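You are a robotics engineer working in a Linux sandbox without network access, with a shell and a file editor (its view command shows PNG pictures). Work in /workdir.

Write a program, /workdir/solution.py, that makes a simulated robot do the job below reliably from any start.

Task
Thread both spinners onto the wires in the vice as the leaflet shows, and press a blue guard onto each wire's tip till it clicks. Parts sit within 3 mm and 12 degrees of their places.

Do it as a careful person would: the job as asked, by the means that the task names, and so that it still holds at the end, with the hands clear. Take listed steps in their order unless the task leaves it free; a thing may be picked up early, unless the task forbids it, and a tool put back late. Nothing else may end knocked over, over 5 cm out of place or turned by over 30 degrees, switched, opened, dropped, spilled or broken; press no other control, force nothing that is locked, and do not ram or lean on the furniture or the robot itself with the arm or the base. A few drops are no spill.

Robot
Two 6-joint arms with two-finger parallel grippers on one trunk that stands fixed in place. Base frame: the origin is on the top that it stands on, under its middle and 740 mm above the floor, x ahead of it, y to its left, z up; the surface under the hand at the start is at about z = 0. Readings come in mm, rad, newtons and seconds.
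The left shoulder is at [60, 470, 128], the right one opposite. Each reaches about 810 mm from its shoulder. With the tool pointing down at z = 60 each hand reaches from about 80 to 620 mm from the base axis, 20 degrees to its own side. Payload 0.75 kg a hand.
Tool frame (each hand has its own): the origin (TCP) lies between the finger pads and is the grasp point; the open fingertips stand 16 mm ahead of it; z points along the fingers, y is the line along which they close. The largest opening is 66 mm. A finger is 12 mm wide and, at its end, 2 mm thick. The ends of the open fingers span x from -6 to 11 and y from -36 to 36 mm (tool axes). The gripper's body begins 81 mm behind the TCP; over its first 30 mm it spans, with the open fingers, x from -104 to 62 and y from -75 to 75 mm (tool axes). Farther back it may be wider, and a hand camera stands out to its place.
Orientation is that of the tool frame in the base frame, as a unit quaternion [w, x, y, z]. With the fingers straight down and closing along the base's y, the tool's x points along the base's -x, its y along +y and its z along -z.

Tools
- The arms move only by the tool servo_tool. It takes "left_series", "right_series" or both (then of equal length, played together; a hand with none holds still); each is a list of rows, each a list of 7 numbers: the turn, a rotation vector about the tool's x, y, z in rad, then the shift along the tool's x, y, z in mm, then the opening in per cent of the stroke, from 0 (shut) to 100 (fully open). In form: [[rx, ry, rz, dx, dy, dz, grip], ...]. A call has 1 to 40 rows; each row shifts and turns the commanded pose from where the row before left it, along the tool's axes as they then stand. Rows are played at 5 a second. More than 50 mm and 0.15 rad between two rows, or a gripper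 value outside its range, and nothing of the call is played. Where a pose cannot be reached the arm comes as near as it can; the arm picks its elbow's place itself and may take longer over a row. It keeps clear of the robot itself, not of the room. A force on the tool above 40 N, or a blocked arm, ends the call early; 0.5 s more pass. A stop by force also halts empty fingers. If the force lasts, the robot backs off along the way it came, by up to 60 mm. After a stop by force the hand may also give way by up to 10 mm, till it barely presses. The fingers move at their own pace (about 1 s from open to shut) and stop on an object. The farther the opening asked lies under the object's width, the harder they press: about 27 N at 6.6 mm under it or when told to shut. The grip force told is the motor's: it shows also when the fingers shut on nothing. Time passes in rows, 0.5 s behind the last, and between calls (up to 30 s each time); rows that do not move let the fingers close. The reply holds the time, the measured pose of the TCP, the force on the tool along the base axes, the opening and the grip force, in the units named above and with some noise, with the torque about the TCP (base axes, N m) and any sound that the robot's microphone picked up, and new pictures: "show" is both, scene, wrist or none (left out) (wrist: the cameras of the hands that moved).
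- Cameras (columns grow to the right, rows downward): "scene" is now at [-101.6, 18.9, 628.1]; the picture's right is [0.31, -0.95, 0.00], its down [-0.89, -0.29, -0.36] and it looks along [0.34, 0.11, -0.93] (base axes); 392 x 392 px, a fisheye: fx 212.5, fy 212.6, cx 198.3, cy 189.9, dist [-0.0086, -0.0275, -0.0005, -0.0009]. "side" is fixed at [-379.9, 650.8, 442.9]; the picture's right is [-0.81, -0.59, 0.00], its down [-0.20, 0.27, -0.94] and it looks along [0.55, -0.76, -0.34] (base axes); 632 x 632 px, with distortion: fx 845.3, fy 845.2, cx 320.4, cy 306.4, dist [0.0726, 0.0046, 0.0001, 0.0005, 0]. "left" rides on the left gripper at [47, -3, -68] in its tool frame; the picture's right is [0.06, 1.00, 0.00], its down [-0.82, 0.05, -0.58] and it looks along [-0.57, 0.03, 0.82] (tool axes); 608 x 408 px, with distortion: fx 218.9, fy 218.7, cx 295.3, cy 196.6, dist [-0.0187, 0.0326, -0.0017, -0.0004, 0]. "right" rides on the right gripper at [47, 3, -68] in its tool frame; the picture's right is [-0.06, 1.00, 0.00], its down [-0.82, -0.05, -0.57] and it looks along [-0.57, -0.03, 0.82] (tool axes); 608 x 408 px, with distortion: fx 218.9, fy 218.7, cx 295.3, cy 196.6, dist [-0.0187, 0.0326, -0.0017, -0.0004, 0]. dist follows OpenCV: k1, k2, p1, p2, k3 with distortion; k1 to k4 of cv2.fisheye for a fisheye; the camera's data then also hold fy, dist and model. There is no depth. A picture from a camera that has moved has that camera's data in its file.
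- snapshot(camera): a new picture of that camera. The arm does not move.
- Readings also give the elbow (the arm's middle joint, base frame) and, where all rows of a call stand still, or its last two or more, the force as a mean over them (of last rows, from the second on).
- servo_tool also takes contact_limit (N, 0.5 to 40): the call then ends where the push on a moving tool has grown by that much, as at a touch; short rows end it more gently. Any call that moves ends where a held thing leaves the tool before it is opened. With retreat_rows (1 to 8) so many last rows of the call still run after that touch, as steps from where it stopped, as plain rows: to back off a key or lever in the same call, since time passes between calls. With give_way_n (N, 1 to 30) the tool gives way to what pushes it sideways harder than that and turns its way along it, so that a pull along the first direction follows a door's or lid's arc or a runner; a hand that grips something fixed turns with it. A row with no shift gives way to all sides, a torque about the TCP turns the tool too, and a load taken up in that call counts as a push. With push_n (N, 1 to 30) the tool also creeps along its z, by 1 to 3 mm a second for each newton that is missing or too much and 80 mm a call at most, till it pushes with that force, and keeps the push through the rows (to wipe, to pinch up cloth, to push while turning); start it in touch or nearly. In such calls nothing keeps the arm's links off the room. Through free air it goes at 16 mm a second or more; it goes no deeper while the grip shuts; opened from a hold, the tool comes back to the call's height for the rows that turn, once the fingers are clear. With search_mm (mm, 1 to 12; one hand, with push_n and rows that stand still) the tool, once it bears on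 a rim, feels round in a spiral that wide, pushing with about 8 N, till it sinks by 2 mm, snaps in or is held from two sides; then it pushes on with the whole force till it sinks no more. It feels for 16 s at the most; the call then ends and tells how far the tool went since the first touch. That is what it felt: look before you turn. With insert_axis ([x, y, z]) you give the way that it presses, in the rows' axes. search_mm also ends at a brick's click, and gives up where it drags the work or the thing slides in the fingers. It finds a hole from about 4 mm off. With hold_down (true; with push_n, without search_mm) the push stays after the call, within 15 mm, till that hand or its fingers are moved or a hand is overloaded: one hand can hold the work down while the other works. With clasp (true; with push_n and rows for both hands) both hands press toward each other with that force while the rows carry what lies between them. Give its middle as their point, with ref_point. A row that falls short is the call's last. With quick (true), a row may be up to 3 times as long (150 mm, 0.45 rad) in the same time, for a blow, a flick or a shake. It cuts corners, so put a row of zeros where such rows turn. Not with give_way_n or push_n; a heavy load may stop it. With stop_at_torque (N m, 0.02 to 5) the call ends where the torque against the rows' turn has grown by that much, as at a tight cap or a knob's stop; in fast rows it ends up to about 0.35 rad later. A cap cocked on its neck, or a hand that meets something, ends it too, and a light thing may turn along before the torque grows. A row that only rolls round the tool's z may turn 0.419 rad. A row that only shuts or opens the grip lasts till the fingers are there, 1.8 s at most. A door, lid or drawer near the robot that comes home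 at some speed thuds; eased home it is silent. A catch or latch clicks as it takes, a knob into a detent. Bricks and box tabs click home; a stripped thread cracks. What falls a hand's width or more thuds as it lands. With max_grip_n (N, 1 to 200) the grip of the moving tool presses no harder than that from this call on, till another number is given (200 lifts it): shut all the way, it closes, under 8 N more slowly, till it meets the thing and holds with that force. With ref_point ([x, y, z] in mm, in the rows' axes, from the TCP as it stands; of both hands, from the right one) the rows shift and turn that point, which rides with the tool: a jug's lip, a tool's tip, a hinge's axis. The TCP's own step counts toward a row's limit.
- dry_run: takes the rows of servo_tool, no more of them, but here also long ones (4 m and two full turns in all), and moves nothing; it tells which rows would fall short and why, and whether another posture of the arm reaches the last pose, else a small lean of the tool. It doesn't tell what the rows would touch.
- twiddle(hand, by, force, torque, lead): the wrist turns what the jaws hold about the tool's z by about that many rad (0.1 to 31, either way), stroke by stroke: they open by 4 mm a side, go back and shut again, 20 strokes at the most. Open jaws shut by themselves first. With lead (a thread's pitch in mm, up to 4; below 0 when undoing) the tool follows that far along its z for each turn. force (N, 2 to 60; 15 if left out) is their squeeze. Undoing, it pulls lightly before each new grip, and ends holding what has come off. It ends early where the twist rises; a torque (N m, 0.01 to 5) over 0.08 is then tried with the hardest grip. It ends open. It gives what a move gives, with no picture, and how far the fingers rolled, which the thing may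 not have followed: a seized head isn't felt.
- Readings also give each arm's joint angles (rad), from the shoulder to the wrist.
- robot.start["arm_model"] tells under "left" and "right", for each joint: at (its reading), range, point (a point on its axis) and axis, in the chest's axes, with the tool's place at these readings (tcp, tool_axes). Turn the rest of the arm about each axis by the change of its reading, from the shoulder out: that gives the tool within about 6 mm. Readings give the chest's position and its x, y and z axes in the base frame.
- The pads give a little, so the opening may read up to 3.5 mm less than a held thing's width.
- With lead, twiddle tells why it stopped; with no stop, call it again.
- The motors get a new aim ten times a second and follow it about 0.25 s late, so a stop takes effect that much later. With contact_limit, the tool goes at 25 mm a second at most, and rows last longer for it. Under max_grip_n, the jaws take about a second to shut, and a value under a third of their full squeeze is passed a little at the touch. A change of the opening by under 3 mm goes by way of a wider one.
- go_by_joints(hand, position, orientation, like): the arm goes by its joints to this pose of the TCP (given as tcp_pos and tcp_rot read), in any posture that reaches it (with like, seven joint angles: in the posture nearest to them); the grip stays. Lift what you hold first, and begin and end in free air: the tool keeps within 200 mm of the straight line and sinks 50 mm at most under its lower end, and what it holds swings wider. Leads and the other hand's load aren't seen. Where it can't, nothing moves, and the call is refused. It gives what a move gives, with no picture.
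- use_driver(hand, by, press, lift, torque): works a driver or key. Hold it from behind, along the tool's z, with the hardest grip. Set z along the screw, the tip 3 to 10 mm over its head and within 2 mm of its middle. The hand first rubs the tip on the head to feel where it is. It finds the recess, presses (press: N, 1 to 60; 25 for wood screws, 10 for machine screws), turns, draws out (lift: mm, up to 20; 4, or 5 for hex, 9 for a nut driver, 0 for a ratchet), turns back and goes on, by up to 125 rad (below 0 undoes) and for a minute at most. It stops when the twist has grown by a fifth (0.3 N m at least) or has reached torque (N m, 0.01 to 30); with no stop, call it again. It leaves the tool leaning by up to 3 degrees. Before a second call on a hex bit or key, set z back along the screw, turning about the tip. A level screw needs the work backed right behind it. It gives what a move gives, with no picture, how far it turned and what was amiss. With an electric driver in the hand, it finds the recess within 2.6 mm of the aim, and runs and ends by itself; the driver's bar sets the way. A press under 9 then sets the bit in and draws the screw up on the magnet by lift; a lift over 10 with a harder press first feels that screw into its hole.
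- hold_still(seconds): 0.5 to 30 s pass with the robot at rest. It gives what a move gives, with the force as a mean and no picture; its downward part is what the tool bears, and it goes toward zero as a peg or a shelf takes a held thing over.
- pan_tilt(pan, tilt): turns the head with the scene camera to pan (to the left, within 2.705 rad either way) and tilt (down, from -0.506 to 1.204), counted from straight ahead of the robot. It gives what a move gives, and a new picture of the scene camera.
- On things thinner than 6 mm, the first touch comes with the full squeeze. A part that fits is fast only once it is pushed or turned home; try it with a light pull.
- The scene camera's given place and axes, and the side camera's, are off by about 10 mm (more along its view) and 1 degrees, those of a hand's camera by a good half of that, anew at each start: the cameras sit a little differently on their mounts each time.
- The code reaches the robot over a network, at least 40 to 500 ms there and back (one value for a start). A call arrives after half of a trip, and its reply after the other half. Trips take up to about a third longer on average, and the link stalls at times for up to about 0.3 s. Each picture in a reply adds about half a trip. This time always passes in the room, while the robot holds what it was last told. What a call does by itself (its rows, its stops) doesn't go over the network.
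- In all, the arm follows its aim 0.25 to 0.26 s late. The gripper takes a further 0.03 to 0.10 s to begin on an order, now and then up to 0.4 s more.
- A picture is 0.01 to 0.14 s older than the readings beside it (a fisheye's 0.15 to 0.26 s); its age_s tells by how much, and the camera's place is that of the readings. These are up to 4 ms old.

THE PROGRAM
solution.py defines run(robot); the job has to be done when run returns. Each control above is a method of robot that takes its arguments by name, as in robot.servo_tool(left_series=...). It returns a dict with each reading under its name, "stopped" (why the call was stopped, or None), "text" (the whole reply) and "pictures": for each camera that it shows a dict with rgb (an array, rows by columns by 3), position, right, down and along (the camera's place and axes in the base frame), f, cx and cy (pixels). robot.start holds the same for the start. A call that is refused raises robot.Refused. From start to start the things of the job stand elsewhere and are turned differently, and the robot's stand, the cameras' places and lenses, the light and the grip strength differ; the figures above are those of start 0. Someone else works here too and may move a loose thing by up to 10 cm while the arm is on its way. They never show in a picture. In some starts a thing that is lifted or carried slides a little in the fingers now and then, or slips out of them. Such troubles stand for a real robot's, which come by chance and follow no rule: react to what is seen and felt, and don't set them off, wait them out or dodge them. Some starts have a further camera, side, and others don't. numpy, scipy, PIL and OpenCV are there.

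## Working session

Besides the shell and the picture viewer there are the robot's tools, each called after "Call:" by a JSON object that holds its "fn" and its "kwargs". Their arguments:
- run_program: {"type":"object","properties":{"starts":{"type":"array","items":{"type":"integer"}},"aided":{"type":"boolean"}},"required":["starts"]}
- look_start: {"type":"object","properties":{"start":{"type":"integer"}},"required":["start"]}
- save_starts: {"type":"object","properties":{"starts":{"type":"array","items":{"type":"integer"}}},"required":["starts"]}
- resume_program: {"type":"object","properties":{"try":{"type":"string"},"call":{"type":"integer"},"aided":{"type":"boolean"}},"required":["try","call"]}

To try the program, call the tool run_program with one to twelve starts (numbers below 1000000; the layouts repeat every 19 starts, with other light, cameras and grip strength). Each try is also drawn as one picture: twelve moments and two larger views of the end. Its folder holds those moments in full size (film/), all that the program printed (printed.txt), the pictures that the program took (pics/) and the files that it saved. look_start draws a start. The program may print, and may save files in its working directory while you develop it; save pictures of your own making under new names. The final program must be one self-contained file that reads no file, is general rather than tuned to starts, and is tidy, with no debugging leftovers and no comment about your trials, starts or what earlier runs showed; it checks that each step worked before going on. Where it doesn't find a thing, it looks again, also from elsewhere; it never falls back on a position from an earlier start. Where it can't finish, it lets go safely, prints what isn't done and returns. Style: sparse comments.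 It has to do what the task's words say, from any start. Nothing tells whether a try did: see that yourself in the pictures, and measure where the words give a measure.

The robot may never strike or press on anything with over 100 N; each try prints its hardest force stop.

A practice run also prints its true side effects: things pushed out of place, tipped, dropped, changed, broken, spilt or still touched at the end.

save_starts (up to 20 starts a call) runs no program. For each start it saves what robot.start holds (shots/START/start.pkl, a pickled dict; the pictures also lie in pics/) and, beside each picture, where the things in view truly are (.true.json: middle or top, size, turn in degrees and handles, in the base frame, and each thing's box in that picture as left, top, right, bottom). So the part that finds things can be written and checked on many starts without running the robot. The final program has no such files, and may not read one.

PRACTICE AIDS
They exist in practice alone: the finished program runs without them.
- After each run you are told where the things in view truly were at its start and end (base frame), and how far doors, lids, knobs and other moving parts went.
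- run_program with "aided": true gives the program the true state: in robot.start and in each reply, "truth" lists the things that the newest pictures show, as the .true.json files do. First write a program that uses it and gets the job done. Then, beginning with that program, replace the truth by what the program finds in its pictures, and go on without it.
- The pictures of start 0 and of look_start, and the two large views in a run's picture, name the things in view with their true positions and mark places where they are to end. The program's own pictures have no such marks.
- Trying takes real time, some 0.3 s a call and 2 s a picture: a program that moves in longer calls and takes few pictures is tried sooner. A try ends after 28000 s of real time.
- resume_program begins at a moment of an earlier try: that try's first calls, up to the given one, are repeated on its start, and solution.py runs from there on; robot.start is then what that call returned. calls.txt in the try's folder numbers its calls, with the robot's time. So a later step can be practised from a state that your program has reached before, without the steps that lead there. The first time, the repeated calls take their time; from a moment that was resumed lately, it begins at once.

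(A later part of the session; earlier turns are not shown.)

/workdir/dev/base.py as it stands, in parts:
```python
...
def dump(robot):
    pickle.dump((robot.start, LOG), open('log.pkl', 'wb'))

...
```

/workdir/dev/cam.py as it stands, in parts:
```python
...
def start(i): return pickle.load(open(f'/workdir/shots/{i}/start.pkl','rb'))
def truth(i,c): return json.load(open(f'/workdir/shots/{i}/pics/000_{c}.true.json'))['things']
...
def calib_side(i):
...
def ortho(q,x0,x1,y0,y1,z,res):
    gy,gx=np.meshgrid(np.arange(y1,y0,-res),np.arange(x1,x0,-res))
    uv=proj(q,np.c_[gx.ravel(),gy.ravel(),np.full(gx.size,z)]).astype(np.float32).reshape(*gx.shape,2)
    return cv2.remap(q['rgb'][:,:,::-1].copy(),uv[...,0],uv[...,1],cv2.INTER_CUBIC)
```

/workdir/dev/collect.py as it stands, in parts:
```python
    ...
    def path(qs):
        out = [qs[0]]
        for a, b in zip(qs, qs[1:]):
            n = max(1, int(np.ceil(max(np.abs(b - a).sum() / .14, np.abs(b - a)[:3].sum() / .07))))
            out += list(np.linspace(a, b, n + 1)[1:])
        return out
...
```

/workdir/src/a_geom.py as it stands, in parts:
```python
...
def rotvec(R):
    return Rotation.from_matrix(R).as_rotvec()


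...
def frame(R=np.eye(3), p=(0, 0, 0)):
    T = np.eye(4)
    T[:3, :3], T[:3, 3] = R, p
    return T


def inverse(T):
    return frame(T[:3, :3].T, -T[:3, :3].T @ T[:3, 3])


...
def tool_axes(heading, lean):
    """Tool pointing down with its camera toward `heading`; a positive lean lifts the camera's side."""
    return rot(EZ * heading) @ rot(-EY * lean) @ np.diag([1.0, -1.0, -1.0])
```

```bash
cd /workdir && ls -la runs/* | head -100; for s in 3 8 12 13 14; do echo == $s; cat runs/007_start$s/printed.txt | head -20; done; tail -30 runs/007_start8/calls.txt
```

```text
runs/002_start1:
total 12
drwxr-xr-x  3 agent agent 4096 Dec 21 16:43 .
drwxr-xr-x 13 agent agent 4096 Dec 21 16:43 ..
drwxr-xr-x  2 agent agent 4096 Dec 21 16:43 pics

runs/003_start1:
total 8860
drwxr-xr-x  2 agent agent    4096 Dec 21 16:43 .
drwxr-xr-x 13 agent agent    4096 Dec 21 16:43 ..
-rw-r--r--  1 agent agent     339 Jan  1  1970 calls.txt
-rw-r--r--  1 agent agent  885969 Jan  1  1970 film.png
-rw-r--r--  1 agent agent 8159675 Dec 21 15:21 log.pkl
-rw-r--r--  1 agent agent    3331 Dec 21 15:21 printed.txt
-rw-r--r--  1 agent agent    2370 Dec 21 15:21 solution.py

runs/004_start1:
total 15488
drwxr-xr-x  2 agent agent     4096 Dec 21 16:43 .
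drwxr-xr-x 13 agent agent     4096 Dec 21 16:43 ..
-rw-r--r--  1 agent agent     1307 Jan  1  1970 calls.txt
-rw-r--r--  1 agent agent   919240 Jan  1  1970 film.png
-rw-r--r--  1 agent agent 14909974 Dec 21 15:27 log.pkl
-rw-r--r--  1 agent agent     7547 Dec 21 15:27 printed.txt
-rw-r--r--  1 agent agent     3799 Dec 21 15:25 solution.py

runs/005_start1:
total 4216
drwxr-xr-x  2 agent agent    4096 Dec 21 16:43 .
drwxr-xr-x 13 agent agent    4096 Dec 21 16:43 ..
-rw-r--r--  1 agent agent    2100 Jan  1  1970 calls.txt
-rw-r--r--  1 agent agent  923374 Jan  1  1970 film.png
-rw-r--r--  1 agent agent 3360382 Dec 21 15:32 log.pkl
-rw-r--r--  1 agent agent   11647 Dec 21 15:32 printed.txt
-rw-r--r--  1 agent agent    4089 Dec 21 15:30 solution.py

runs/005_start20:
total 4212
drwxr-xr-x  2 agent agent    4096 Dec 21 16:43 .
drwxr-xr-x 13 agent agent    4096 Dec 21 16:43 ..
-rw-r--r--  1 agent agent    2110 Jan  1  1970 calls.txt
-rw-r--r--  1 agent agent  920227 Jan  1  1970 film.png
-rw-r--r--  1 agent agent 3360242 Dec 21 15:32 log.pkl
-rw-r--r--  1 agent agent   11722 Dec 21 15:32 printed.txt
-rw-r--r--  1 agent agent    4089 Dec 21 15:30 solution.py

runs/006_start1:
total 4264
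drwxr-xr-x  2 agent agent    4096 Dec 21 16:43 .
drwxr-xr-x 13 agent agent    4096 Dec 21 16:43 ..
-rw-r--r--  1 agent agent    2841 Jan  1  1970 calls.txt
-rw-r--r--  1 agent agent  918209 Jan  1  1970 film.png
-rw-r--r--  1 agent agent 3423678 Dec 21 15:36 log.pkl
-rw-r--r--  1 agent agent       0 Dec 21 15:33 printed.txt
-rw-r--r--  1 agent agent    4939 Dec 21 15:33 solution.py

runs/007_start12:
total 916
drwxr-xr-x  2 agent agent   4096 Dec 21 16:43 .
drwxr-xr-x 13 agent agent   4096 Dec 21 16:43 ..
-rw-r--r--  1 agent agent   1722 Jan  1  1970 calls.txt
-rw-r--r--  1 agent agent 909464 Jan  1  1970 film.png
-rw-r--r--  1 agent agent    128 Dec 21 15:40 printed.txt
-rw-r--r--  1 agent agent   8115 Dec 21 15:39 solution.py

runs/007_start13:
total 928
drwxr-xr-x  2 agent agent   4096 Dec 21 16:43 .
drwxr-xr-x 13 agent agent   4096 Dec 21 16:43 ..
-rw-r--r--  1 agent agent   1682 Jan  1  1970 calls.txt
-rw-r--r--  1 agent agent 926456 Jan  1  1970 film.png
-rw-r--r--  1 agent agent      0 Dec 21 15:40 printed.txt
-rw-r--r--  1 agent agent   8115 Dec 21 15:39 solution.py

runs/007_start14:
total 960
drwxr-xr-x  2 agent agent   4096 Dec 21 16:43 .
drwxr-xr-x 13 agent agent   4096 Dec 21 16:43 ..
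-rw-r--r--  1 agent agent   1614 Jan  1  1970 calls.txt
-rw-r--r--  1 agent agent 955849 Jan  1  1970 film.png
-rw-r--r--  1 agent agent    129 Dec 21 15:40 printed.txt
-rw-r--r--  1 agent agent   8115 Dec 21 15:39 solution.py

runs/007_start3:
total 996
drwxr-xr-x  2 agent agent   4096 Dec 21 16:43 .
drwxr-xr-x 13 agent agent   4096 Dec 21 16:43 ..
-rw-r--r--  1 agent agent   1654 Jan  1  1970 calls.txt
-rw-r--r--  1 agent agent 992620 Jan  1  1970 film.png
-rw-r--r--  1 agent agent    314 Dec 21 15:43 printed.txt
-rw-r--r--  1 agent agent   8115 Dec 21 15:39 solution.py

runs/007_start8:
total 928
drwxr-xr-x  2 agent agent   4096 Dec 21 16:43 .
drwxr-xr-x 13 agent agent   4096 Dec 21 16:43 ..
-rw-r--r--  1 agent agent   1594 Jan  1  1970 calls.txt
-rw-r--r--  1 agent agent 923616 Jan  1  1970 film.png
-rw-r--r--  1 agent agent    129 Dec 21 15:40 printed.txt
-rw-r--r--  1 agent agent   8115 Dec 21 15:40 solution.py
== 3
stopped in row 10 (right hand): the arm was blocked (upper arm on something outside); the commanded pose is now the measured one
stopped in row 11 (left hand): the force on the tool passed its limit at 40 N (the readings are from after the stop) (hand on the other arm); the commanded pose is now the measured one
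== 8
stopped in row 12 (right hand): the arm was blocked (upper arm on something outside); the commanded pose is now the measured one
== 12
stopped in row 9 (right hand): the arm was blocked (upper arm on something outside); the commanded pose is now the measured one
== 13
== 14
stopped in row 12 (right hand): the arm was blocked (upper arm on something outside); the commanded pose is now the measured one
45 211.4 s servo_tool
46 214.6 s servo_tool
47 218.7 s servo_tool
48 222.1 s servo_tool
49 225.9 s servo_tool
50 229.5 s servo_tool
51 233.4 s servo_tool
52 237.5 s servo_tool
53 243.8 s servo_tool
54 246.9 s servo_tool
55 251.5 s servo_tool
56 255.0 s servo_tool
57 260.6 s servo_tool
58 266.3 s servo_tool
59 275.6 s servo_tool
60 276.9 s servo_tool
61 284.8 s servo_tool
62 289.6 s servo_tool
63 293.3 s servo_tool
64 300.1 s servo_tool
65 302.0 s servo_tool
66 305.4 s servo_tool
67 309.9 s servo_tool
68 313.8 s servo_tool
69 318.2 s servo_tool
70 326.6 s servo_tool
71 329.7 s servo_tool
72 332.6 s servo_tool
73 339.0 s servo_tool
74 346.0 s servo_tool
```

View /workdir/runs/007_start8/film.png

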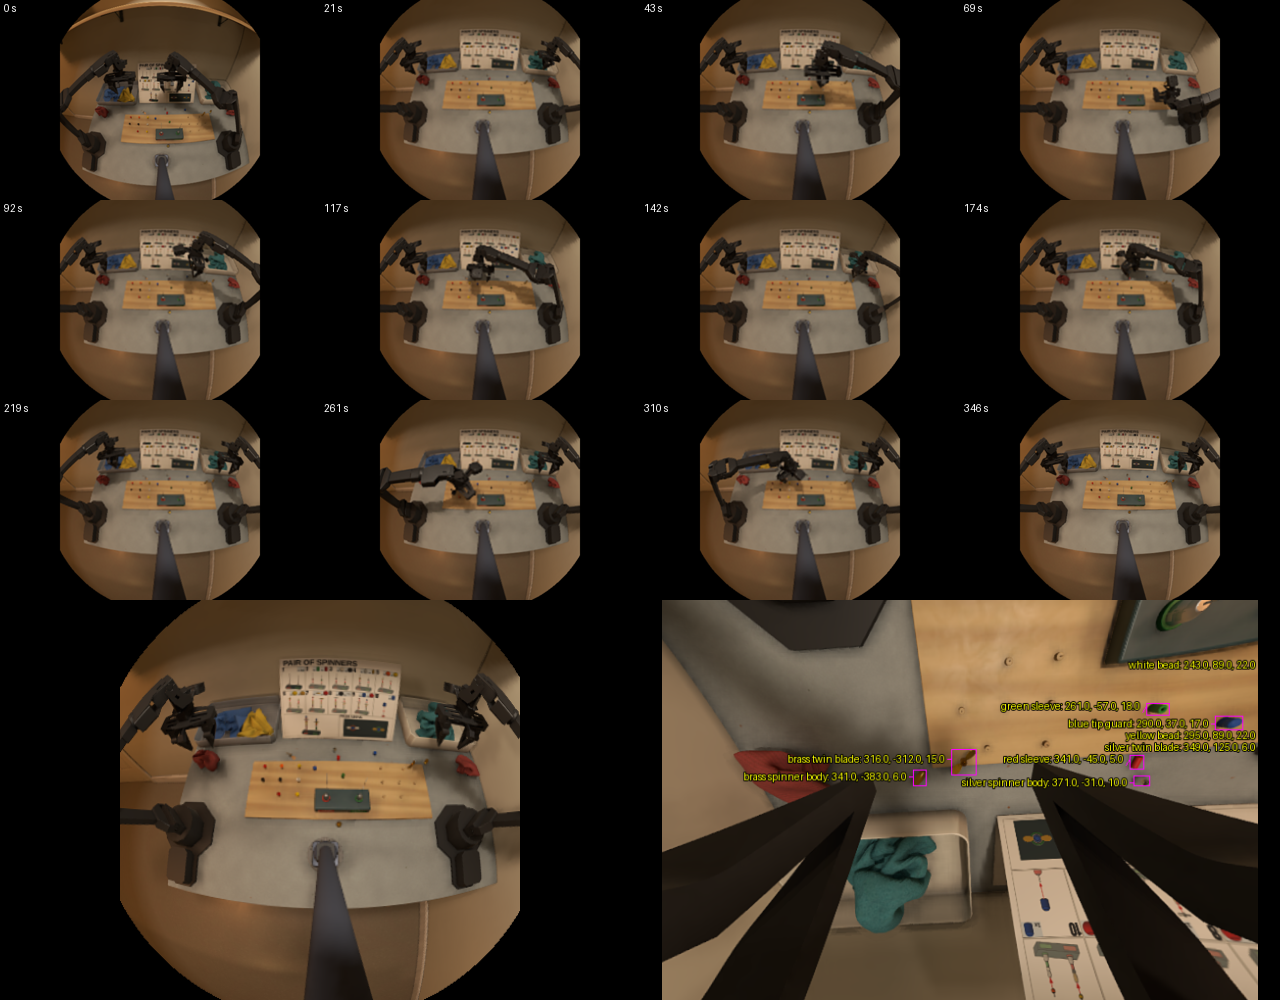

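View /workdir/start0/pics/000_side.png

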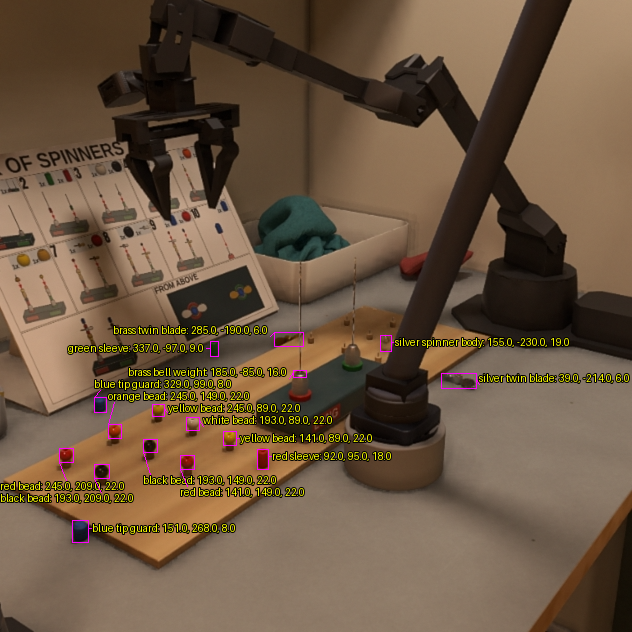

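```bash
cd /workdir && python3 -c "
import sys; sys.path.insert(0,'dev')
from cam import *
ims=[]
for i in range(19):
    s=start(i); p=s['pictures']
    print(i, list(p), s['head pan, tilt'] if 'head pan, tilt' in s else '', s['left_tcp_pos'], s['right_tcp_pos'])
    if 'side' in p: ims.append(cv2.resize(p['side']['rgb'][:,:,::-1],(400,400),interpolation=cv2.INTER_AREA))
while len(ims)%4: ims.append(ims[0]*0)
cv2.imwrite('v/a.png',np.vstack([np.hstack(ims[i:i+4]) for i in range(0,min(12,len(ims)),4)]))
print(start(0).keys())
"
```

```text
0 ['scene', 'right', 'left', 'side'] [0.314, 1.201] [282.0, 310.2, 357.3] [286.4, -9.7, 227.8]
1 ['scene', 'right', 'left', 'side'] [-0.438, 0.955] [329.9, 124.8, 229.1] [348.6, -229.6, 229.9]
2 ['scene', 'right', 'left', 'side'] [0.204, 1.201] [350.1, 40.7, 227.5] [327.8, -260.4, 286.4]
3 ['scene', 'right', 'left', 'side'] [-0.035, 1.054] [319.6, 149.8, 229.2] [324.5, -136.1, 229.2]
4 ['scene', 'right', 'left', 'side'] [0.26, 1.201] [348.1, 54.5, 227.8] [355.1, -219.8, 229.8]
5 ['scene', 'right', 'left', 'side'] [-0.456, 0.625] [335.5, 108.2, 228.7] [309.5, -168.8, 229.7]
6 ['scene', 'right', 'left', 'side'] [0.202, 0.981] [394.4, 468.8, 201.8] [288.5, -304.0, 331.0]
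7 ['scene', 'right', 'left', 'side'] [-0.621, 1.201] [316.5, 157.8, 229.7] [274.9, -83.8, 259.8]
8 ['scene', 'right', 'left', 'side'] [-0.023, 0.871] [298.1, 191.2, 279.6] [348.6, -46.9, 228.2]
9 ['scene', 'right', 'left', 'side'] [0.138, 0.822] [344.3, 75.4, 228.7] [299.3, -188.1, 277.8]
10 ['scene', 'right', 'left', 'side'] [0.19, 1.201] [334.8, 111.9, 228.7] [356.9, -216.3, 230.3]
11 ['scene', 'right', 'left', 'side'] [-0.572, 0.747] [346.8, 64.8, 228.4] [304.6, -286.8, 319.9]
12 ['scene', 'right', 'left', 'side'] [-0.419, 1.201] [288.7, -2.5, 219.2] [309.8, -282.2, 338.2]
13 ['scene', 'right', 'left', 'side'] [0.031, 1.201] [314.9, 161.0, 229.5] [270.3, -99.7, 272.8]
14 ['scene', 'right', 'left', 'side'] [-0.243, 0.883] [345.4, 71.5, 227.8] [340.8, -241.7, 230.2]
15 ['scene', 'right', 'left', 'side'] [-0.068, 1.201] [344.9, 71.6, 228.1] [318.4, -150.8, 229.2]
16 ['scene', 'right', 'left', 'side'] [-0.312, 0.881] [302.8, 182.6, 282.7] [265.4, -112.1, 282.6]
17 ['scene', 'right', 'left', 'side'] [0.223, 1.201] [287.2, 16.6, 227.6] [271.2, -227.6, 317.3]
18 ['scene', 'right', 'left', 'side'] [0.145, 1.194] [275.4, 86.4, 275.3] [302.6, -183.2, 288.7]
dict_keys(['stopped', 'text', 't', 'left_tcp_pos', 'left_tcp_rot', 'left_wrist_force', 'left_moment', 'left_width', 'left_finger_force', 'left_joint angles', 'left_elbow', 'right_tcp_pos', 'right_tcp_rot', 'right_wrist_force', 'right_moment', 'right_width', 'right_finger_force', 'right_joint angles', 'right_elbow', 'chest position', 'chest axes', 'head pan, tilt', 'pictures', 'arm_model'])
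```

```bash
cd /workdir && python3 -c "
import sys; sys.path.insert(0,'dev')
from cam import *
ims=[]
for i in (0,1,2,3,8,12):
    q=calib_side(i)
    o=ortho(q,-200,800,-900,300,0,2.5)
    for y in range(-900,301,100):
        c=int((300-y)/2.5); cv2.line(o,(c,0),(c,8),(0,255,255),1); cv2.putText(o,str(y),(c-12,20),0,.3,(0,255,255),1)
    for x in range(-200,801,100):
        c=int((800-x)/2.5); cv2.line(o,(0,c),(8,c),(0,255,255),1); cv2.putText(o,str(x),(10,c+3),0,.3,(0,255,255),1)
    ims.append(o)
cv2.imwrite('v/a.png',np.vstack([np.hstack(ims[i:i+3]) for i in (0,3)]))
"
```

```text
(no output)
```

View /workdir/v/a.png

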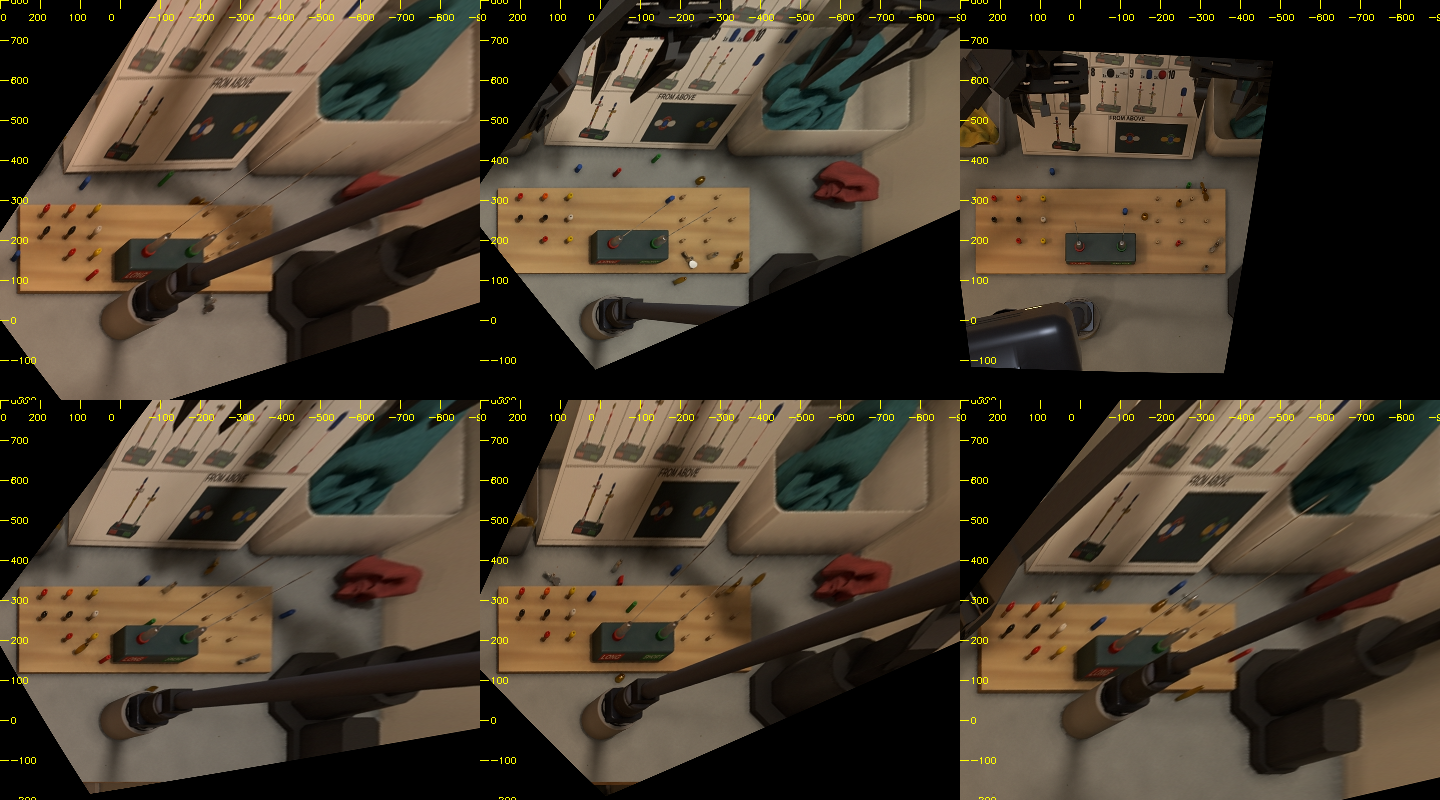

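```bash
cd /workdir && df -h /workdir | tail -1
cat > src/c_arm.py <<'E'


UPPER, FOREARM, HAND = np.array([59.55, 0, 300]), 300, 200
LOW = np.array([-2.6, -1.2, 0.3, -2.9, 0.25, -2.95])
HIGH = np.array([2.6, 1.17, 2.9, 2.9, 2.12, 2.95])


def spin(axis, angle):
    c, s = np.cos(angle), np.sin(angle)
    i, j = (axis + 1) % 3, (axis + 2) % 3
    R = np.zeros(np.shape(angle) + (3, 3))
    R[..., axis, axis], R[..., i, i], R[..., j, j], R[..., j, i], R[..., i, j] = 1, c, c, s, -s
    return R


def links(q):
    """Axes of the six links and the places of elbow, wrist and TCP from the shoulder, for one posture or many."""
    axes = [spin(2, q[..., 0])]
    for j, axis in enumerate((1, 1, 2, 1, 2), 1):
        axes.append(axes[-1] @ spin(axis, q[..., j]))
    elbow = axes[1] @ UPPER
    wrist = elbow + FOREARM * axes[2][..., 2]
    return axes, elbow, wrist, wrist + HAND * axes[5][..., 2]


def forward(q):
    axes, _, _, tcp = links(q)
    return frame(axes[5], tcp)


def jacobian(q):
    axes, elbow, wrist, tcp = links(q)
    turn = np.array([R[:, axis] for R, axis in zip(axes, (2, 1, 1, 2, 1, 2))])
    lever = tcp - np.array([0 * tcp, 0 * tcp, elbow, wrist, wrist, wrist])
    return np.vstack([np.cross(turn, lever).T, turn.T])


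def backward(T):
    """The elbow-up posture for a pose of the TCP from the shoulder; None if the joints don't allow it."""
    w = T[:3, 3] - HAND * T[:3, 2]
    reach, upper, crank = np.linalg.norm(w), np.linalg.norm(UPPER), np.arctan2(UPPER[0], UPPER[2])
    if not 100 < reach < upper + FOREARM - 1:
        return None
    pan = np.arctan2(w[1], w[0])
    lift = np.arctan2(np.hypot(*w[:2]), w[2]) - np.arccos((upper ** 2 + reach ** 2 - FOREARM ** 2) / (2 * upper * reach))
    bend = np.pi - np.arccos((upper ** 2 + FOREARM ** 2 - reach ** 2) / (2 * upper * FOREARM))
    R = (spin(2, pan) @ spin(1, lift + bend)).T @ T[:3, :3]
    q = np.array([pan, lift - crank, bend + crank, np.arctan2(R[1, 2], R[0, 2]),
                  np.arccos(np.clip(R[2, 2], -1, 1)), np.arctan2(R[2, 1], -R[2, 0])])
    return q if np.all((q > LOW) & (q < HIGH)) else None


def hand_balls(opening):
    """Spheres (x, y, z, radius) that cover the gripper, in its tool frame."""
    balls = [[0, 0, -92, 22], [-8, 0, -118, 38], [-50, 0, -118, 22], [-85, 0, -113, 32], [52, 0, -80, 17],
             [30, 0, -110, 25], [0, 0, -160, 40], [0, 0, -200, 42]]
    for side in (-1, 1):
        balls += [[0, side * y, -90, 21] for y in (30, 62)]
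        balls += [[x, side * (opening / 2 + y), z, r] for x, y, z, r in (
            (-3, 1.5, 13, 3.5), (4, 1.5, 13, 3.5), (1, 3, 6, 7), (1, 5, -3, 9), (0, 10, -15, 14),
            (0, 15, -32, 20), (0, 20, -50, 27), (0, 20, -72, 24))]
    return np.array(balls, float)


def stride(postures, pace=1.0):
    """Postures along straight lines in joint space, no farther apart than a row may go."""
    out = [postures[0]]
    for a, b in zip(postures, postures[1:]):
        axes, _, _, tcp = links(np.linspace(a, b, 9))
        turn = np.linalg.norm(np.diff(axes[5], axis=0), axis=(1, 2)).max() / np.sqrt(2)
        need = 8 * max(np.linalg.norm(np.diff(tcp, axis=0), axis=1).max() / 44, turn / 0.135)
        out += list(np.linspace(a, b, int(max(need, np.abs(b - a).max() / 0.16) / pace) + 2)[1:])
    return np.array(out)
E
cat > dev/spy.py <<'E'


import os, pickle, time


class Spy:
    def __init__(self, robot):
        self.robot, self.Refused, self.start = robot, robot.Refused, robot.start
        self.file = open('log.pkl', 'wb'); self.n = 0; self.note = {}
        self.keep('start', {}, robot.start)

    def keep(self, name, kw, r):
        r = dict(r); pics = {}
        for c, p in r.get('pictures', {}).items():
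            pics[c] = dict(p, rgb=None, sum=int(np.asarray(p['rgb'], np.int64).sum()))
        r['pictures'] = pics
        pickle.dump(dict(r, name=name, kw=kw, n=self.n, note=dict(self.note)), self.file); self.file.flush(); self.n += 1

    def __getattr__(self, name):
        def call(**kw):
            r = getattr(self.robot, name)(**kw); self.keep(name, kw, r); return r
        return call
E
cat > dev/collect.py <<'E'


class A:
    def __init__(s, robot, h, kit):
        s.robot, s.h, s.kit = robot, h, np.array([*kit, 0.]); s.s = 1 if h == 'right' else -1
        s.sh = np.array([60, -470 * s.s, 128.]); s.sign = np.array([s.s, 1, 1, s.s, 1, s.s]); s.read(robot.start); s.cmd = s.q; s.parts = []
    def read(s, r): s.q = np.delete(r[s.h + '_joint angles'], 2) * s.sign
    def ik(s, T): return backward(frame(T[:3, :3], T[:3, 3] - s.sh))
    def balls(s, qs):
        ax, el, wr, tcp = links(qs); B = hand_balls(66); t = np.linspace(0, 1, 7)[:, None]
        P = np.concatenate([tcp[:, None] + B[:, :3] @ ax[5].transpose(0, 2, 1), el[:, None] * (1 - t) + wr[:, None] * t, (ax[1] @ [0, 0, 280.])[:, None] * t[3:]], 1) + s.sh
        return P, np.r_[B[:, 3], [38] * 7, [40] * 4]
    def clear(s, qs):
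        P, r = s.balls(np.atleast_2d(qs)); K = P - s.kit; x, y, z = np.moveaxis(P, -1, 0)
        def box(lo, hi): return np.linalg.norm(K - np.clip(K, lo, hi), axis=-1)
        d = [z - 9, y + 650, box([-85, -85, 0], [-15, 85, 36]), box([-55, 45, 0], [-45, 55, 191]), box([-55, -55, 0], [-45, -45, 172]),
             box([185, -600, 0], [500, -220, 100]), box([185, 190, 0], [500, 600, 80]), np.maximum((185 - K[..., 0]) * .866 + z * .5, z - 260),
             np.maximum(np.hypot(x, y) - 45, z - 90), np.hypot(x + .2 * z, y) - 25, np.maximum(np.hypot(x - 60, np.abs(y) - 470) - 75, z - 170)]
        for p in s.parts: d.append(np.linalg.norm(P - p, axis=-1) - 14)
        Q, rr = s.other.balls(s.other.q[None])
        d.append((np.linalg.norm(P[:, :, None] - Q[0], axis=-1) - rr).min(-1))
        return (np.min(d, 0) - r).min()
    def jump(s, q):
        T = forward(q); x, y, z, w = Rotation.from_matrix(T[:3, :3]).as_quat()
        s.read(s.robot.go_by_joints(hand=s.h, position=(T[:3, 3] + s.sh).tolist(), orientation=[w, x, y, z], like=np.insert(q * s.sign, 2, 0).tolist())); s.cmd = q
    def play(s, qs, tag, grip=100, show='wrist'):
        Ts = [forward(q) for q in qs]; rows = []
        for a, b in zip(Ts, Ts[1:]):
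            D = inverse(a) @ b; rows.append([*rotvec(D[:3, :3]).tolist(), *D[:3, 3].tolist(), grip])
        rows.append([0] * 6 + [grip]); s.robot.note = dict(tag=tag, hand=s.h, qc=qs[-1], qprev=qs[-2])
        while rows:
            r = s.robot.servo_tool(**{s.h + '_series': rows[:40]}, **({'show': show} if len(rows) <= 40 and show else {})); rows = rows[40:]; s.read(r)
            if r['stopped']: print(r['stopped']); raise SystemExit
        s.cmd = qs[-1]
    def up(s, q):
        T = forward(q)
        for z in (260, 230, 200, 170, 140):
            q = backward(frame(T[:3, :3], [T[0, 3], T[1, 3], max(z - 128, T[2, 3])]))
            if q is not None: return q
    def visit(s, T, tag, margin=12, grip=100):
        q = s.ik(T)
        if q is None or q[2] < .55 or abs(q[3]) > 2.2 or s.clear(q) < margin: return False
        a, b = s.up(s.cmd), s.up(q)
        for via in ([], [b], [a], [a, b], [a, s.home, b]):
            if any(v is None for v in via): continue
            if s.clear(stride([s.cmd, *via, q], .4)) >= margin:
                s.play(stride([s.cmd, *via, q]), tag, grip); return True
        return False
def run(robot):
    robot = Spy(robot)
    rng = np.random.default_rng(int(abs(robot.start['left_tcp_pos'][0] * 1000)))
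    things = robot.start['truth']
    X0 = [t['centre'][0] for t in things if t['name'] == 'white bead'][0]; kit = [X0 - 23, -51]
    R, L = A(robot, 'right', kit), A(robot, 'left', kit); R.other, L.other = L, R
    for a in (R, L):
        a.parts = [np.array(t['centre'], float) for t in things]
        a.home = a.ik(frame(tool_axes(np.pi, 0), [270, -a.s * 360, 260])); a.jump(a.home)
    robot.note = dict(tag='head'); robot.pan_tilt(pan=0, tilt=1.15)
    for a in (R, L):
        s = -a.s
        a.play([a.home] * 2, 'home')
        for g in (50, 20, 0): a.play([a.home] * 4, 'grip', grip=g)
        for y in (310, 220, 130, 30):
            for x in (-70, 70):
                a.visit(frame(tool_axes(np.pi, 0), [kit[0] + x * (1 if y in (310, 130) else -1), kit[1] + s * y, 230]), 'survey', grip=0)
        n = 0
        for k in range(500):
            if n < 14 and a.visit(frame(tool_axes(rng.uniform(-np.pi, np.pi), rng.uniform(-1.2, .3)), [kit[0] + rng.uniform(-120, 80), kit[1] + s * rng.uniform(-70, 250), rng.uniform(120, 250)]), 'random', 20): n += 1
        mine = [t for t in things if s * (t['centre'][1] + 10) > 0]
        mine = [t for t in mine if 'bead' not in t['name']] + [t for t in mine if 'bead' in t['name']][:3]
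        for t in sorted(mine, key=lambda t: t['centre'][1]):
            for z, lean in ((85, 0), (52, 0)):
                for k in range(30):
                    if a.visit(frame(tool_axes(rng.uniform(-np.pi, np.pi), lean), np.array(t['centre']) + [0, 0, z]), 'part ' + t['name']): break
        if not a.visit(frame(tool_axes(np.pi, 0), [270, -a.s * 360, 260]), 'home', 5): print('not home'); return
E
cat src/a_geom.py src/c_arm.py dev/spy.py dev/collect.py > solution.py
cat > dev/fake.py <<'E'
import sys,pickle,numpy as np,os
sys.path.insert(0,'/workdir'); sys.path.insert(0,'/workdir/dev')
import solution as S, cam
class F:
    Refused=Exception
    def __init__(s,i):
        s.start=cam.start(i); s.start['truth']=cam.truth(i,'side'); s.r={k:v for k,v in s.start.items() if k!='pictures'}; s.rows=0; s.calls=0
    def go_by_joints(s,hand,position,orientation,like): s.r[hand+'_joint angles']=like; return s.r
    def pan_tilt(s,**k): return s.r
    def servo_tool(s,**k):
        for h in ('left','right'):
            if h+'_series' in k:
                a=np.array(k[h+'_series']); assert np.linalg.norm(a[:,:3],axis=1).max()<.15 and np.linalg.norm(a[:,3:6],axis=1).max()<50; s.rows+=len(a)
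        s.calls+=1; return s.r
os.chdir('/tmp')
for i in map(int,sys.argv[1:]):
    f=F(i); S.run(f); print(i,f.calls,f.rows)
E
python3 dev/fake.py 3 4 8 12 13 14 16 9
```

```text
/dev/vda        252G  1.5G   80G   2% /
3 76 1055
4 75 994
8 73 884
12 71 985
13 73 962
14 77 1054
16 74 1136
9 74 874
```

Call:
{"fn": "run_program", "kwargs": {"starts": [3,4,8,9,12,13,14,16], "aided": true}}

```text
start 3: the program ran to its end; ended at 266 s after 79 calls; force stops 0; side effects: none; picture: runs/008_start3/film.png
truly, at the start (base frame, mm): red sleeve middle [139.0, 59.0, 18.0], turned -51.0 degrees; black bead middle [243.0, 149.0, 22.0], turned -90.0 degrees; brass spinner body middle [162.0, 120.0, 22.0], turned -87.0 degrees; yellow bead middle [295.0, 89.0, 22.0], turned -90.0 degrees; brass bell weight middle [73.0, -68.0, 7.0], turned 166.0 degrees; red bead middle [191.0, 149.0, 22.0], turned -90.0 degrees; silver twin blade middle [143.0, -296.0, 15.0], turned 107.0 degrees; red bead middle [295.0, 209.0, 22.0], turned -90.0 degrees; green sleeve middle [225.0, -47.0, 18.0], turned -166.0 degrees; white bead middle [243.0, 89.0, 22.0], turned -90.0 degrees; silver spinner body middle [310.0, -94.0, 19.0], turned -75.0 degrees; orange bead middle [295.0, 149.0, 22.0], turned -90.0 degrees; yellow bead middle [191.0, 89.0, 22.0], turned -90.0 degrees; brass twin blade middle [377.0, -219.0, 6.0], turned -39.0 degrees; black bead middle [243.0, 209.0, 22.0], turned -90.0 degrees; blue tip guard middle [340.0, -49.0, 8.0], turned 159.0 degrees
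truly, at the end (base frame, mm): red sleeve middle [139.0, 59.0, 18.0], turned -51.0 degrees; black bead middle [243.0, 149.0, 22.0], turned -90.0 degrees; brass spinner body middle [162.0, 120.0, 22.0], turned -87.0 degrees; yellow bead middle [295.0, 89.0, 22.0], turned -90.0 degrees; brass bell weight middle [73.0, -68.0, 7.0], turned 166.0 degrees; red bead middle [191.0, 149.0, 22.0], turned -90.0 degrees; silver twin blade middle [143.0, -296.0, 15.0], turned 107.0 degrees; red bead middle [295.0, 209.0, 22.0], turned -90.0 degrees; green sleeve middle [225.0, -47.0, 18.0], turned -166.0 degrees; white bead middle [243.0, 89.0, 22.0], turned -90.0 degrees; silver spinner body middle [310.0, -94.0, 19.0], turned -75.0 degrees; orange bead middle [295.0, 149.0, 22.0], turned -90.0 degrees; yellow bead middle [191.0, 89.0, 22.0], turned -90.0 degrees; brass twin blade middle [377.0, -219.0, 6.0], turned -39.0 degrees; black bead middle [243.0, 209.0, 22.0], turned -90.0 degrees; blue tip guard middle [340.0, -49.0, 8.0], turned 159.0 degrees

start 4: the program ran to its end; ended at 276 s after 78 calls; force stops 0; side effects: none; picture: runs/008_start4/film.png
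truly, at the start (base frame, mm): red sleeve middle [343.0, -227.0, 9.0], turned 168.0 degrees; black bead middle [243.0, 149.0, 22.0], turned -90.0 degrees; brass spinner body middle [255.0, -339.0, 22.0], turned 124.0 degrees; yellow bead middle [295.0, 89.0, 22.0], turned -90.0 degrees; brass bell weight middle [135.0, -183.0, 16.0], turned -160.0 degrees; red bead middle [191.0, 149.0, 22.0], turned -90.0 degrees; silver twin blade middle [186.0, -351.0, 15.0], turned -97.0 degrees; red bead middle [295.0, 209.0, 22.0], turned -90.0 degrees; green sleeve middle [94.0, -99.0, 9.0], turned 122.0 degrees; white bead middle [243.0, 89.0, 22.0], turned -90.0 degrees; silver spinner body middle [323.0, 26.0, 19.0], turned -33.0 degrees; orange bead middle [295.0, 149.0, 22.0], turned -90.0 degrees; yellow bead middle [191.0, 89.0, 22.0], turned -90.0 degrees; brass twin blade middle [256.0, -235.0, 15.0], turned 129.0 degrees; black bead middle [243.0, 209.0, 22.0], turned -90.0 degrees; blue tip guard middle [351.0, -85.0, 8.0], turned 158.0 degrees
truly, at the end (base frame, mm): red sleeve middle [343.0, -227.0, 9.0], turned 168.0 degrees; black bead middle [243.0, 149.0, 22.0], turned -90.0 degrees; brass spinner body middle [255.0, -339.0, 22.0], turned 124.0 degrees; yellow bead middle [295.0, 89.0, 22.0], turned -90.0 degrees; brass bell weight middle [135.0, -183.0, 16.0], turned -160.0 degrees; red bead middle [191.0, 149.0, 22.0], turned -90.0 degrees; silver twin blade middle [186.0, -351.0, 15.0], turned -97.0 degrees; red bead middle [295.0, 209.0, 22.0], turned -90.0 degrees; green sleeve middle [94.0, -99.0, 9.0], turned 122.0 degrees; white bead middle [243.0, 89.0, 22.0], turned -90.0 degrees; silver spinner body middle [323.0, 26.0, 19.0], turned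 -33.0 degrees; orange bead middle [295.0, 149.0, 22.0], turned -90.0 degrees; yellow bead middle [191.0, 89.0, 22.0], turned -90.0 degrees; brass twin blade middle [256.0, -235.0, 15.0], turned 129.0 degrees; black bead middle [243.0, 209.0, 22.0], turned -90.0 degrees; blue tip guard middle [351.0, -85.0, 8.0], turned 158.0 degrees

start 8: the program ran to its end; ended at 269 s after 76 calls; force stops 0; side effects: none; picture: runs/008_start8/film.png
truly, at the start (base frame, mm): red sleeve middle [341.0, -45.0, 5.0], turned 83.0 degrees; black bead middle [243.0, 149.0, 22.0], turned -90.0 degrees; brass spinner body middle [341.0, -383.0, 6.0], turned -116.0 degrees; yellow bead middle [295.0, 89.0, 22.0], turned -90.0 degrees; brass bell weight middle [100.0, -42.0, 7.0], turned 83.0 degrees; red bead middle [191.0, 149.0, 22.0], turned -90.0 degrees; silver twin blade middle [349.0, 125.0, 6.0], turned 50.0 degrees; red bead middle [295.0, 209.0, 22.0], turned -90.0 degrees; green sleeve middle [261.0, -57.0, 18.0], turned 29.0 degrees; white bead middle [243.0, 89.0, 22.0], turned -90.0 degrees; silver spinner body middle [371.0, -31.0, 10.0], turned 45.0 degrees; orange bead middle [295.0, 149.0, 22.0], turned -90.0 degrees; yellow bead middle [191.0, 89.0, 22.0], turned -90.0 degrees; brass twin blade middle [316.0, -312.0, 15.0], turned -46.0 degrees; black bead middle [243.0, 209.0, 22.0], turned -90.0 degrees; blue tip guard middle [290.0, 37.0, 17.0], turned 73.0 degrees
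truly, at the end (base frame, mm): red sleeve middle [341.0, -45.0, 5.0], turned 83.0 degrees; black bead middle [243.0, 149.0, 22.0], turned -90.0 degrees; brass spinner body middle [341.0, -383.0, 6.0], turned -116.0 degrees; yellow bead middle [295.0, 89.0, 22.0], turned -90.0 degrees; brass bell weight middle [100.0, -42.0, 7.0], turned 83.0 degrees; red bead middle [191.0, 149.0, 22.0], turned -90.0 degrees; silver twin blade middle [349.0, 125.0, 6.0], turned 50.0 degrees; red bead middle [295.0, 209.0, 22.0], turned -90.0 degrees; green sleeve middle [261.0, -57.0, 18.0], turned 29.0 degrees; white bead middle [243.0, 89.0, 22.0], turned -90.0 degrees; silver spinner body middle [371.0, -31.0, 10.0], turned 45.0 degrees; orange bead middle [295.0, 149.0, 22.0], turned -90.0 degrees; yellow bead middle [191.0, 89.0, 22.0], turned -90.0 degrees; brass twin blade middle [316.0, -312.0, 15.0], turned -46.0 degrees; black bead middle [243.0, 209.0, 22.0], turned -90.0 degrees; blue tip guard middle [238.0, 46.0, 17.0], turned 65.0 degrees

start 9: the program ran to its end; ended at 227 s after 77 calls; force stops 0; side effects: none; picture: runs/008_start9/film.png
truly, at the start (base frame, mm): red sleeve middle [191.0, -297.0, 5.0], turned 68.0 degrees; black bead middle [343.0, 149.0, 22.0], turned -90.0 degrees; brass spinner body middle [439.0, -368.0, 13.0], turned -53.0 degrees; yellow bead middle [395.0, 89.0, 22.0], turned -90.0 degrees; brass bell weight middle [295.0, -220.0, 16.0], turned 176.0 degrees; red bead middle [291.0, 149.0, 22.0], turned -90.0 degrees; silver twin blade middle [295.0, -359.0, 15.0], turned -178.0 degrees; red bead middle [395.0, 209.0, 22.0], turned -90.0 degrees; green sleeve middle [369.0, -97.0, 18.0], turned -163.0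 degrees; white bead middle [343.0, 89.0, 22.0], turned -90.0 degrees; silver spinner body middle [192.0, -79.0, 10.0], turned 59.0 degrees; orange bead middle [395.0, 149.0, 22.0], turned -90.0 degrees; yellow bead middle [291.0, 89.0, 22.0], turned -90.0 degrees; brass twin blade middle [456.0, -204.0, 6.0], turned 94.0 degrees; black bead middle [343.0, 209.0, 22.0], turned -90.0 degrees; blue tip guard middle [206.0, -15.0, 6.0], turned 90.0 degrees
truly, at the end (base frame, mm): red sleeve middle [191.0, -297.0, 5.0], turned 68.0 degrees; black bead middle [343.0, 149.0, 22.0], turned -90.0 degrees; brass spinner body middle [439.0, -368.0, 13.0], turned -53.0 degrees; yellow bead middle [395.0, 89.0, 22.0], turned -90.0 degrees; brass bell weight middle [295.0, -220.0, 16.0], turned 176.0 degrees; red bead middle [291.0, 149.0, 22.0], turned -90.0 degrees; silver twin blade middle [295.0, -359.0, 15.0], turned -178.0 degrees; red bead middle [395.0, 209.0, 22.0], turned -90.0 degrees; green sleeve middle [369.0, -97.0, 18.0], turned -163.0 degrees; white bead middle [343.0, 89.0, 22.0], turned -90.0 degrees; silver spinner body middle [192.0, -79.0, 10.0], turned 59.0 degrees; orange bead middle [395.0, 149.0, 22.0], turned -90.0 degrees; yellow bead middle [291.0, 89.0, 22.0], turned -90.0 degrees; brass twin blade middle [456.0, -204.0, 6.0], turned 94.0 degrees; black bead middle [343.0, 209.0, 22.0], turned -90.0 degrees; blue tip guard middle [206.0, -15.0, 6.0], turned 90.0 degrees

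start 12: the program ran to its end; ended at 263 s after 74 calls; force stops 0; side effects: none; picture: runs/008_start12/film.png
truly, at the start (base frame, mm): red sleeve middle [134.0, -347.0, 18.0], turned 147.0 degrees; black bead middle [193.0, 149.0, 22.0], turned -90.0 degrees; brass spinner body middle [49.0, -237.0, 13.0], turned -74.0 degrees; yellow bead middle [245.0, 89.0, 22.0], turned -90.0 degrees; brass bell weight middle [260.0, -161.0, 16.0], turned -67.0 degrees; red bead middle [141.0, 149.0, 22.0], turned -90.0 degrees; silver twin blade middle [271.0, -235.0, 15.0], turned -132.0 degrees; red bead middle [245.0, 209.0, 22.0], turned -90.0 degrees; white bead middle [193.0, 89.0, 22.0], turned -90.0 degrees; silver spinner body middle [292.0, 83.0, 6.0], turned -84.0 degrees; orange bead middle [245.0, 149.0, 22.0], turned -90.0 degrees; yellow bead middle [141.0, 89.0, 22.0], turned -90.0 degrees; brass twin blade middle [325.0, -36.0, 6.0], turned -85.0 degrees; black bead middle [193.0, 209.0, 22.0], turned -90.0 degrees; blue tip guard middle [316.0, -222.0, 8.0], turned -159.0 degrees; blue tip guard middle [214.0, -11.0, 17.0], turned 63.0 degrees
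truly, at the end (base frame, mm): red sleeve middle [134.0, -347.0, 18.0], turned 147.0 degrees; black bead middle [193.0, 149.0, 22.0], turned -90.0 degrees; brass spinner body middle [49.0, -237.0, 13.0], turned -74.0 degrees; yellow bead middle [245.0, 89.0, 22.0], turned -90.0 degrees; brass bell weight middle [260.0, -161.0, 16.0], turned -67.0 degrees; red bead middle [141.0, 149.0, 22.0], turned -90.0 degrees; silver twin blade middle [271.0, -235.0, 15.0], turned -132.0 degrees; red bead middle [245.0, 209.0, 22.0], turned -90.0 degrees; white bead middle [193.0, 89.0, 22.0], turned -90.0 degrees; silver spinner body middle [292.0, 83.0, 6.0], turned -84.0 degrees; orange bead middle [245.0, 149.0, 22.0], turned -90.0 degrees; yellow bead middle [141.0, 89.0, 22.0], turned -90.0 degrees; brass twin blade middle [325.0, -36.0, 6.0], turned -85.0 degrees; black bead middle [193.0, 209.0, 22.0], turned -90.0 degrees; blue tip guard middle [316.0, -222.0, 8.0], turned -159.0 degrees; blue tip guard middle [214.0, -11.0, 17.0], turned 63.0 degrees

start 13: the program ran to its end; ended at 287 s after 76 calls; force stops 0; side effects: none; picture: runs/008_start13/film.png
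truly, at the start (base frame, mm): red sleeve middle [220.0, -253.0, 18.0], turned 144.0 degrees; black bead middle [343.0, 149.0, 22.0], turned -90.0 degrees; brass spinner body middle [412.0, 26.0, 22.0], turned 66.0 degrees; yellow bead middle [395.0, 89.0, 22.0], turned -90.0 degrees; brass bell weight middle [364.0, -401.0, 8.0], turned 74.0 degrees; red bead middle [291.0, 149.0, 22.0], turned -90.0 degrees; silver twin blade middle [318.0, -281.0, 15.0], turned -157.0 degrees; red bead middle [395.0, 209.0, 22.0], turned -90.0 degrees; green sleeve middle [264.0, -227.0, 18.0], turned -79.0 degrees; white bead middle [343.0, 89.0, 22.0], turned -90.0 degrees; silver spinner body middle [412.0, -285.0, 19.0], turned 131.0 degrees; orange bead middle [395.0, 149.0, 22.0], turned -90.0 degrees; yellow bead middle [291.0, 89.0, 22.0], turned -90.0 degrees; brass twin blade middle [475.0, -231.0, 6.0], turned -106.0 degrees; black bead middle [343.0, 209.0, 22.0], turned -90.0 degrees; blue tip guard middle [367.0, 283.0, 6.0], turned 177.0 degrees
truly, at the end (base frame, mm): red sleeve middle [220.0, -253.0, 18.0], turned 144.0 degrees; black bead middle [343.0, 149.0, 22.0], turned -90.0 degrees; brass spinner body middle [412.0, 26.0, 22.0], turned 66.0 degrees; yellow bead middle [395.0, 89.0, 22.0], turned -90.0 degrees; brass bell weight middle [364.0, -401.0, 8.0], turned 74.0 degrees; red bead middle [291.0, 149.0, 22.0], turned -90.0 degrees; silver twin blade middle [318.0, -281.0, 15.0], turned -157.0 degrees; red bead middle [395.0, 209.0, 22.0], turned -90.0 degrees; green sleeve middle [264.0, -227.0, 18.0], turned -79.0 degrees; white bead middle [343.0, 89.0, 22.0], turned -90.0 degrees; silver spinner body middle [412.0, -285.0, 19.0], turned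 131.0 degrees; orange bead middle [395.0, 149.0, 22.0], turned -90.0 degrees; yellow bead middle [291.0, 89.0, 22.0], turned -90.0 degrees; brass twin blade middle [475.0, -231.0, 6.0], turned -106.0 degrees; black bead middle [343.0, 209.0, 22.0], turned -90.0 degrees; blue tip guard middle [367.0, 283.0, 6.0], turned 177.0 degrees

start 14: the program ran to its end; ended at 283 s after 80 calls; force stops 0; side effects: none; picture: runs/008_start14/film.png
truly, at the start (base frame, mm): red sleeve middle [204.0, -369.0, 9.0], turned 65.0 degrees; black bead middle [243.0, 149.0, 22.0], turned -90.0 degrees; brass spinner body middle [284.0, -332.0, 22.0], turned 83.0 degrees; yellow bead middle [295.0, 89.0, 22.0], turned -90.0 degrees; brass bell weight middle [368.0, -45.0, 8.0], turned 108.0 degrees; red bead middle [191.0, 149.0, 22.0], turned -90.0 degrees; silver twin blade middle [342.0, 69.0, 7.0], turned 143.0 degrees; red bead middle [295.0, 209.0, 22.0], turned -90.0 degrees; green sleeve middle [232.0, 40.0, 18.0], turned -148.0 degrees; white bead middle [243.0, 89.0, 22.0], turned -90.0 degrees; silver spinner body middle [348.0, -217.0, 10.0], turned -12.0 degrees; orange bead middle [295.0, 149.0, 22.0], turned -90.0 degrees; yellow bead middle [191.0, 89.0, 22.0], turned -90.0 degrees; brass twin blade middle [186.0, -205.0, 16.0], turned -134.0 degrees; black bead middle [243.0, 209.0, 22.0], turned -90.0 degrees; blue tip guard middle [99.0, -264.0, 8.0], turned -135.0 degrees
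truly, at the end (base frame, mm): red sleeve middle [171.0, -408.0, 9.0], turned 66.0 degrees; black bead middle [243.0, 149.0, 22.0], turned -90.0 degrees; brass spinner body middle [284.0, -332.0, 22.0], turned 83.0 degrees; yellow bead middle [295.0, 89.0, 22.0], turned -90.0 degrees; brass bell weight middle [368.0, -45.0, 8.0], turned 108.0 degrees; red bead middle [191.0, 149.0, 22.0], turned -90.0 degrees; silver twin blade middle [342.0, 69.0, 7.0], turned 143.0 degrees; red bead middle [295.0, 209.0, 22.0], turned -90.0 degrees; green sleeve middle [232.0, 40.0, 18.0], turned -148.0 degrees; white bead middle [243.0, 89.0, 22.0], turned -90.0 degrees; silver spinner body middle [348.0, -217.0, 10.0], turned -12.0 degrees; orange bead middle [295.0, 149.0, 22.0], turned -90.0 degrees; yellow bead middle [191.0, 89.0, 22.0], turned -90.0 degrees; brass twin blade middle [186.0, -205.0, 16.0], turned -134.0 degrees; black bead middle [243.0, 209.0, 22.0], turned -90.0 degrees; blue tip guard middle [99.0, -264.0, 8.0], turned -135.0 degrees

start 16: the program ran to its end; ended at 279 s after 77 calls; force stops 0; side effects: none; picture: runs/008_start16/film.png
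truly, at the start (base frame, mm): red sleeve middle [259.0, 35.0, 18.0], turned 121.0 degrees; black bead middle [243.0, 149.0, 22.0], turned -90.0 degrees; brass spinner body middle [385.0, -129.0, 13.0], turned 153.0 degrees; yellow bead middle [295.0, 89.0, 22.0], turned -90.0 degrees; brass bell weight middle [164.0, -283.0, 16.0], turned 131.0 degrees; red bead middle [191.0, 149.0, 22.0], turned -90.0 degrees; silver twin blade middle [321.0, -228.0, 15.0], turned -130.0 degrees; red bead middle [295.0, 209.0, 22.0], turned -90.0 degrees; green sleeve middle [224.0, -298.0, 18.0], turned 125.0 degrees; white bead middle [243.0, 89.0, 22.0], turned -90.0 degrees; silver spinner body middle [376.0, -44.0, 10.0], turned 171.0 degrees; orange bead middle [295.0, 149.0, 22.0], turned -90.0 degrees; yellow bead middle [191.0, 89.0, 22.0], turned -90.0 degrees; brass twin blade middle [233.0, -368.0, 8.0], turned 77.0 degrees; black bead middle [243.0, 209.0, 22.0], turned -90.0 degrees; blue tip guard middle [156.0, 56.0, 17.0], turned 70.0 degrees
truly, at the end (base frame, mm): red sleeve middle [259.0, 35.0, 18.0], turned 121.0 degrees; black bead middle [243.0, 149.0, 22.0], turned -90.0 degrees; brass spinner body middle [385.0, -129.0, 13.0], turned 153.0 degrees; yellow bead middle [295.0, 89.0, 22.0], turned -90.0 degrees; brass bell weight middle [164.0, -283.0, 16.0], turned 131.0 degrees; red bead middle [191.0, 149.0, 22.0], turned -90.0 degrees; silver twin blade middle [321.0, -228.0, 15.0], turned -130.0 degrees; red bead middle [295.0, 209.0, 22.0], turned -90.0 degrees; green sleeve middle [224.0, -298.0, 18.0], turned 125.0 degrees; white bead middle [243.0, 89.0, 22.0], turned -90.0 degrees; silver spinner body middle [385.0, 51.0, 10.0], turned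 172.0 degrees; orange bead middle [295.0, 149.0, 22.0], turned -90.0 degrees; yellow bead middle [191.0, 89.0, 22.0], turned -90.0 degrees; brass twin blade middle [233.0, -368.0, 8.0], turned 77.0 degrees; black bead middle [243.0, 209.0, 22.0], turned -90.0 degrees; blue tip guard middle [156.0, 56.0, 17.0], turned 70.0 degrees
```

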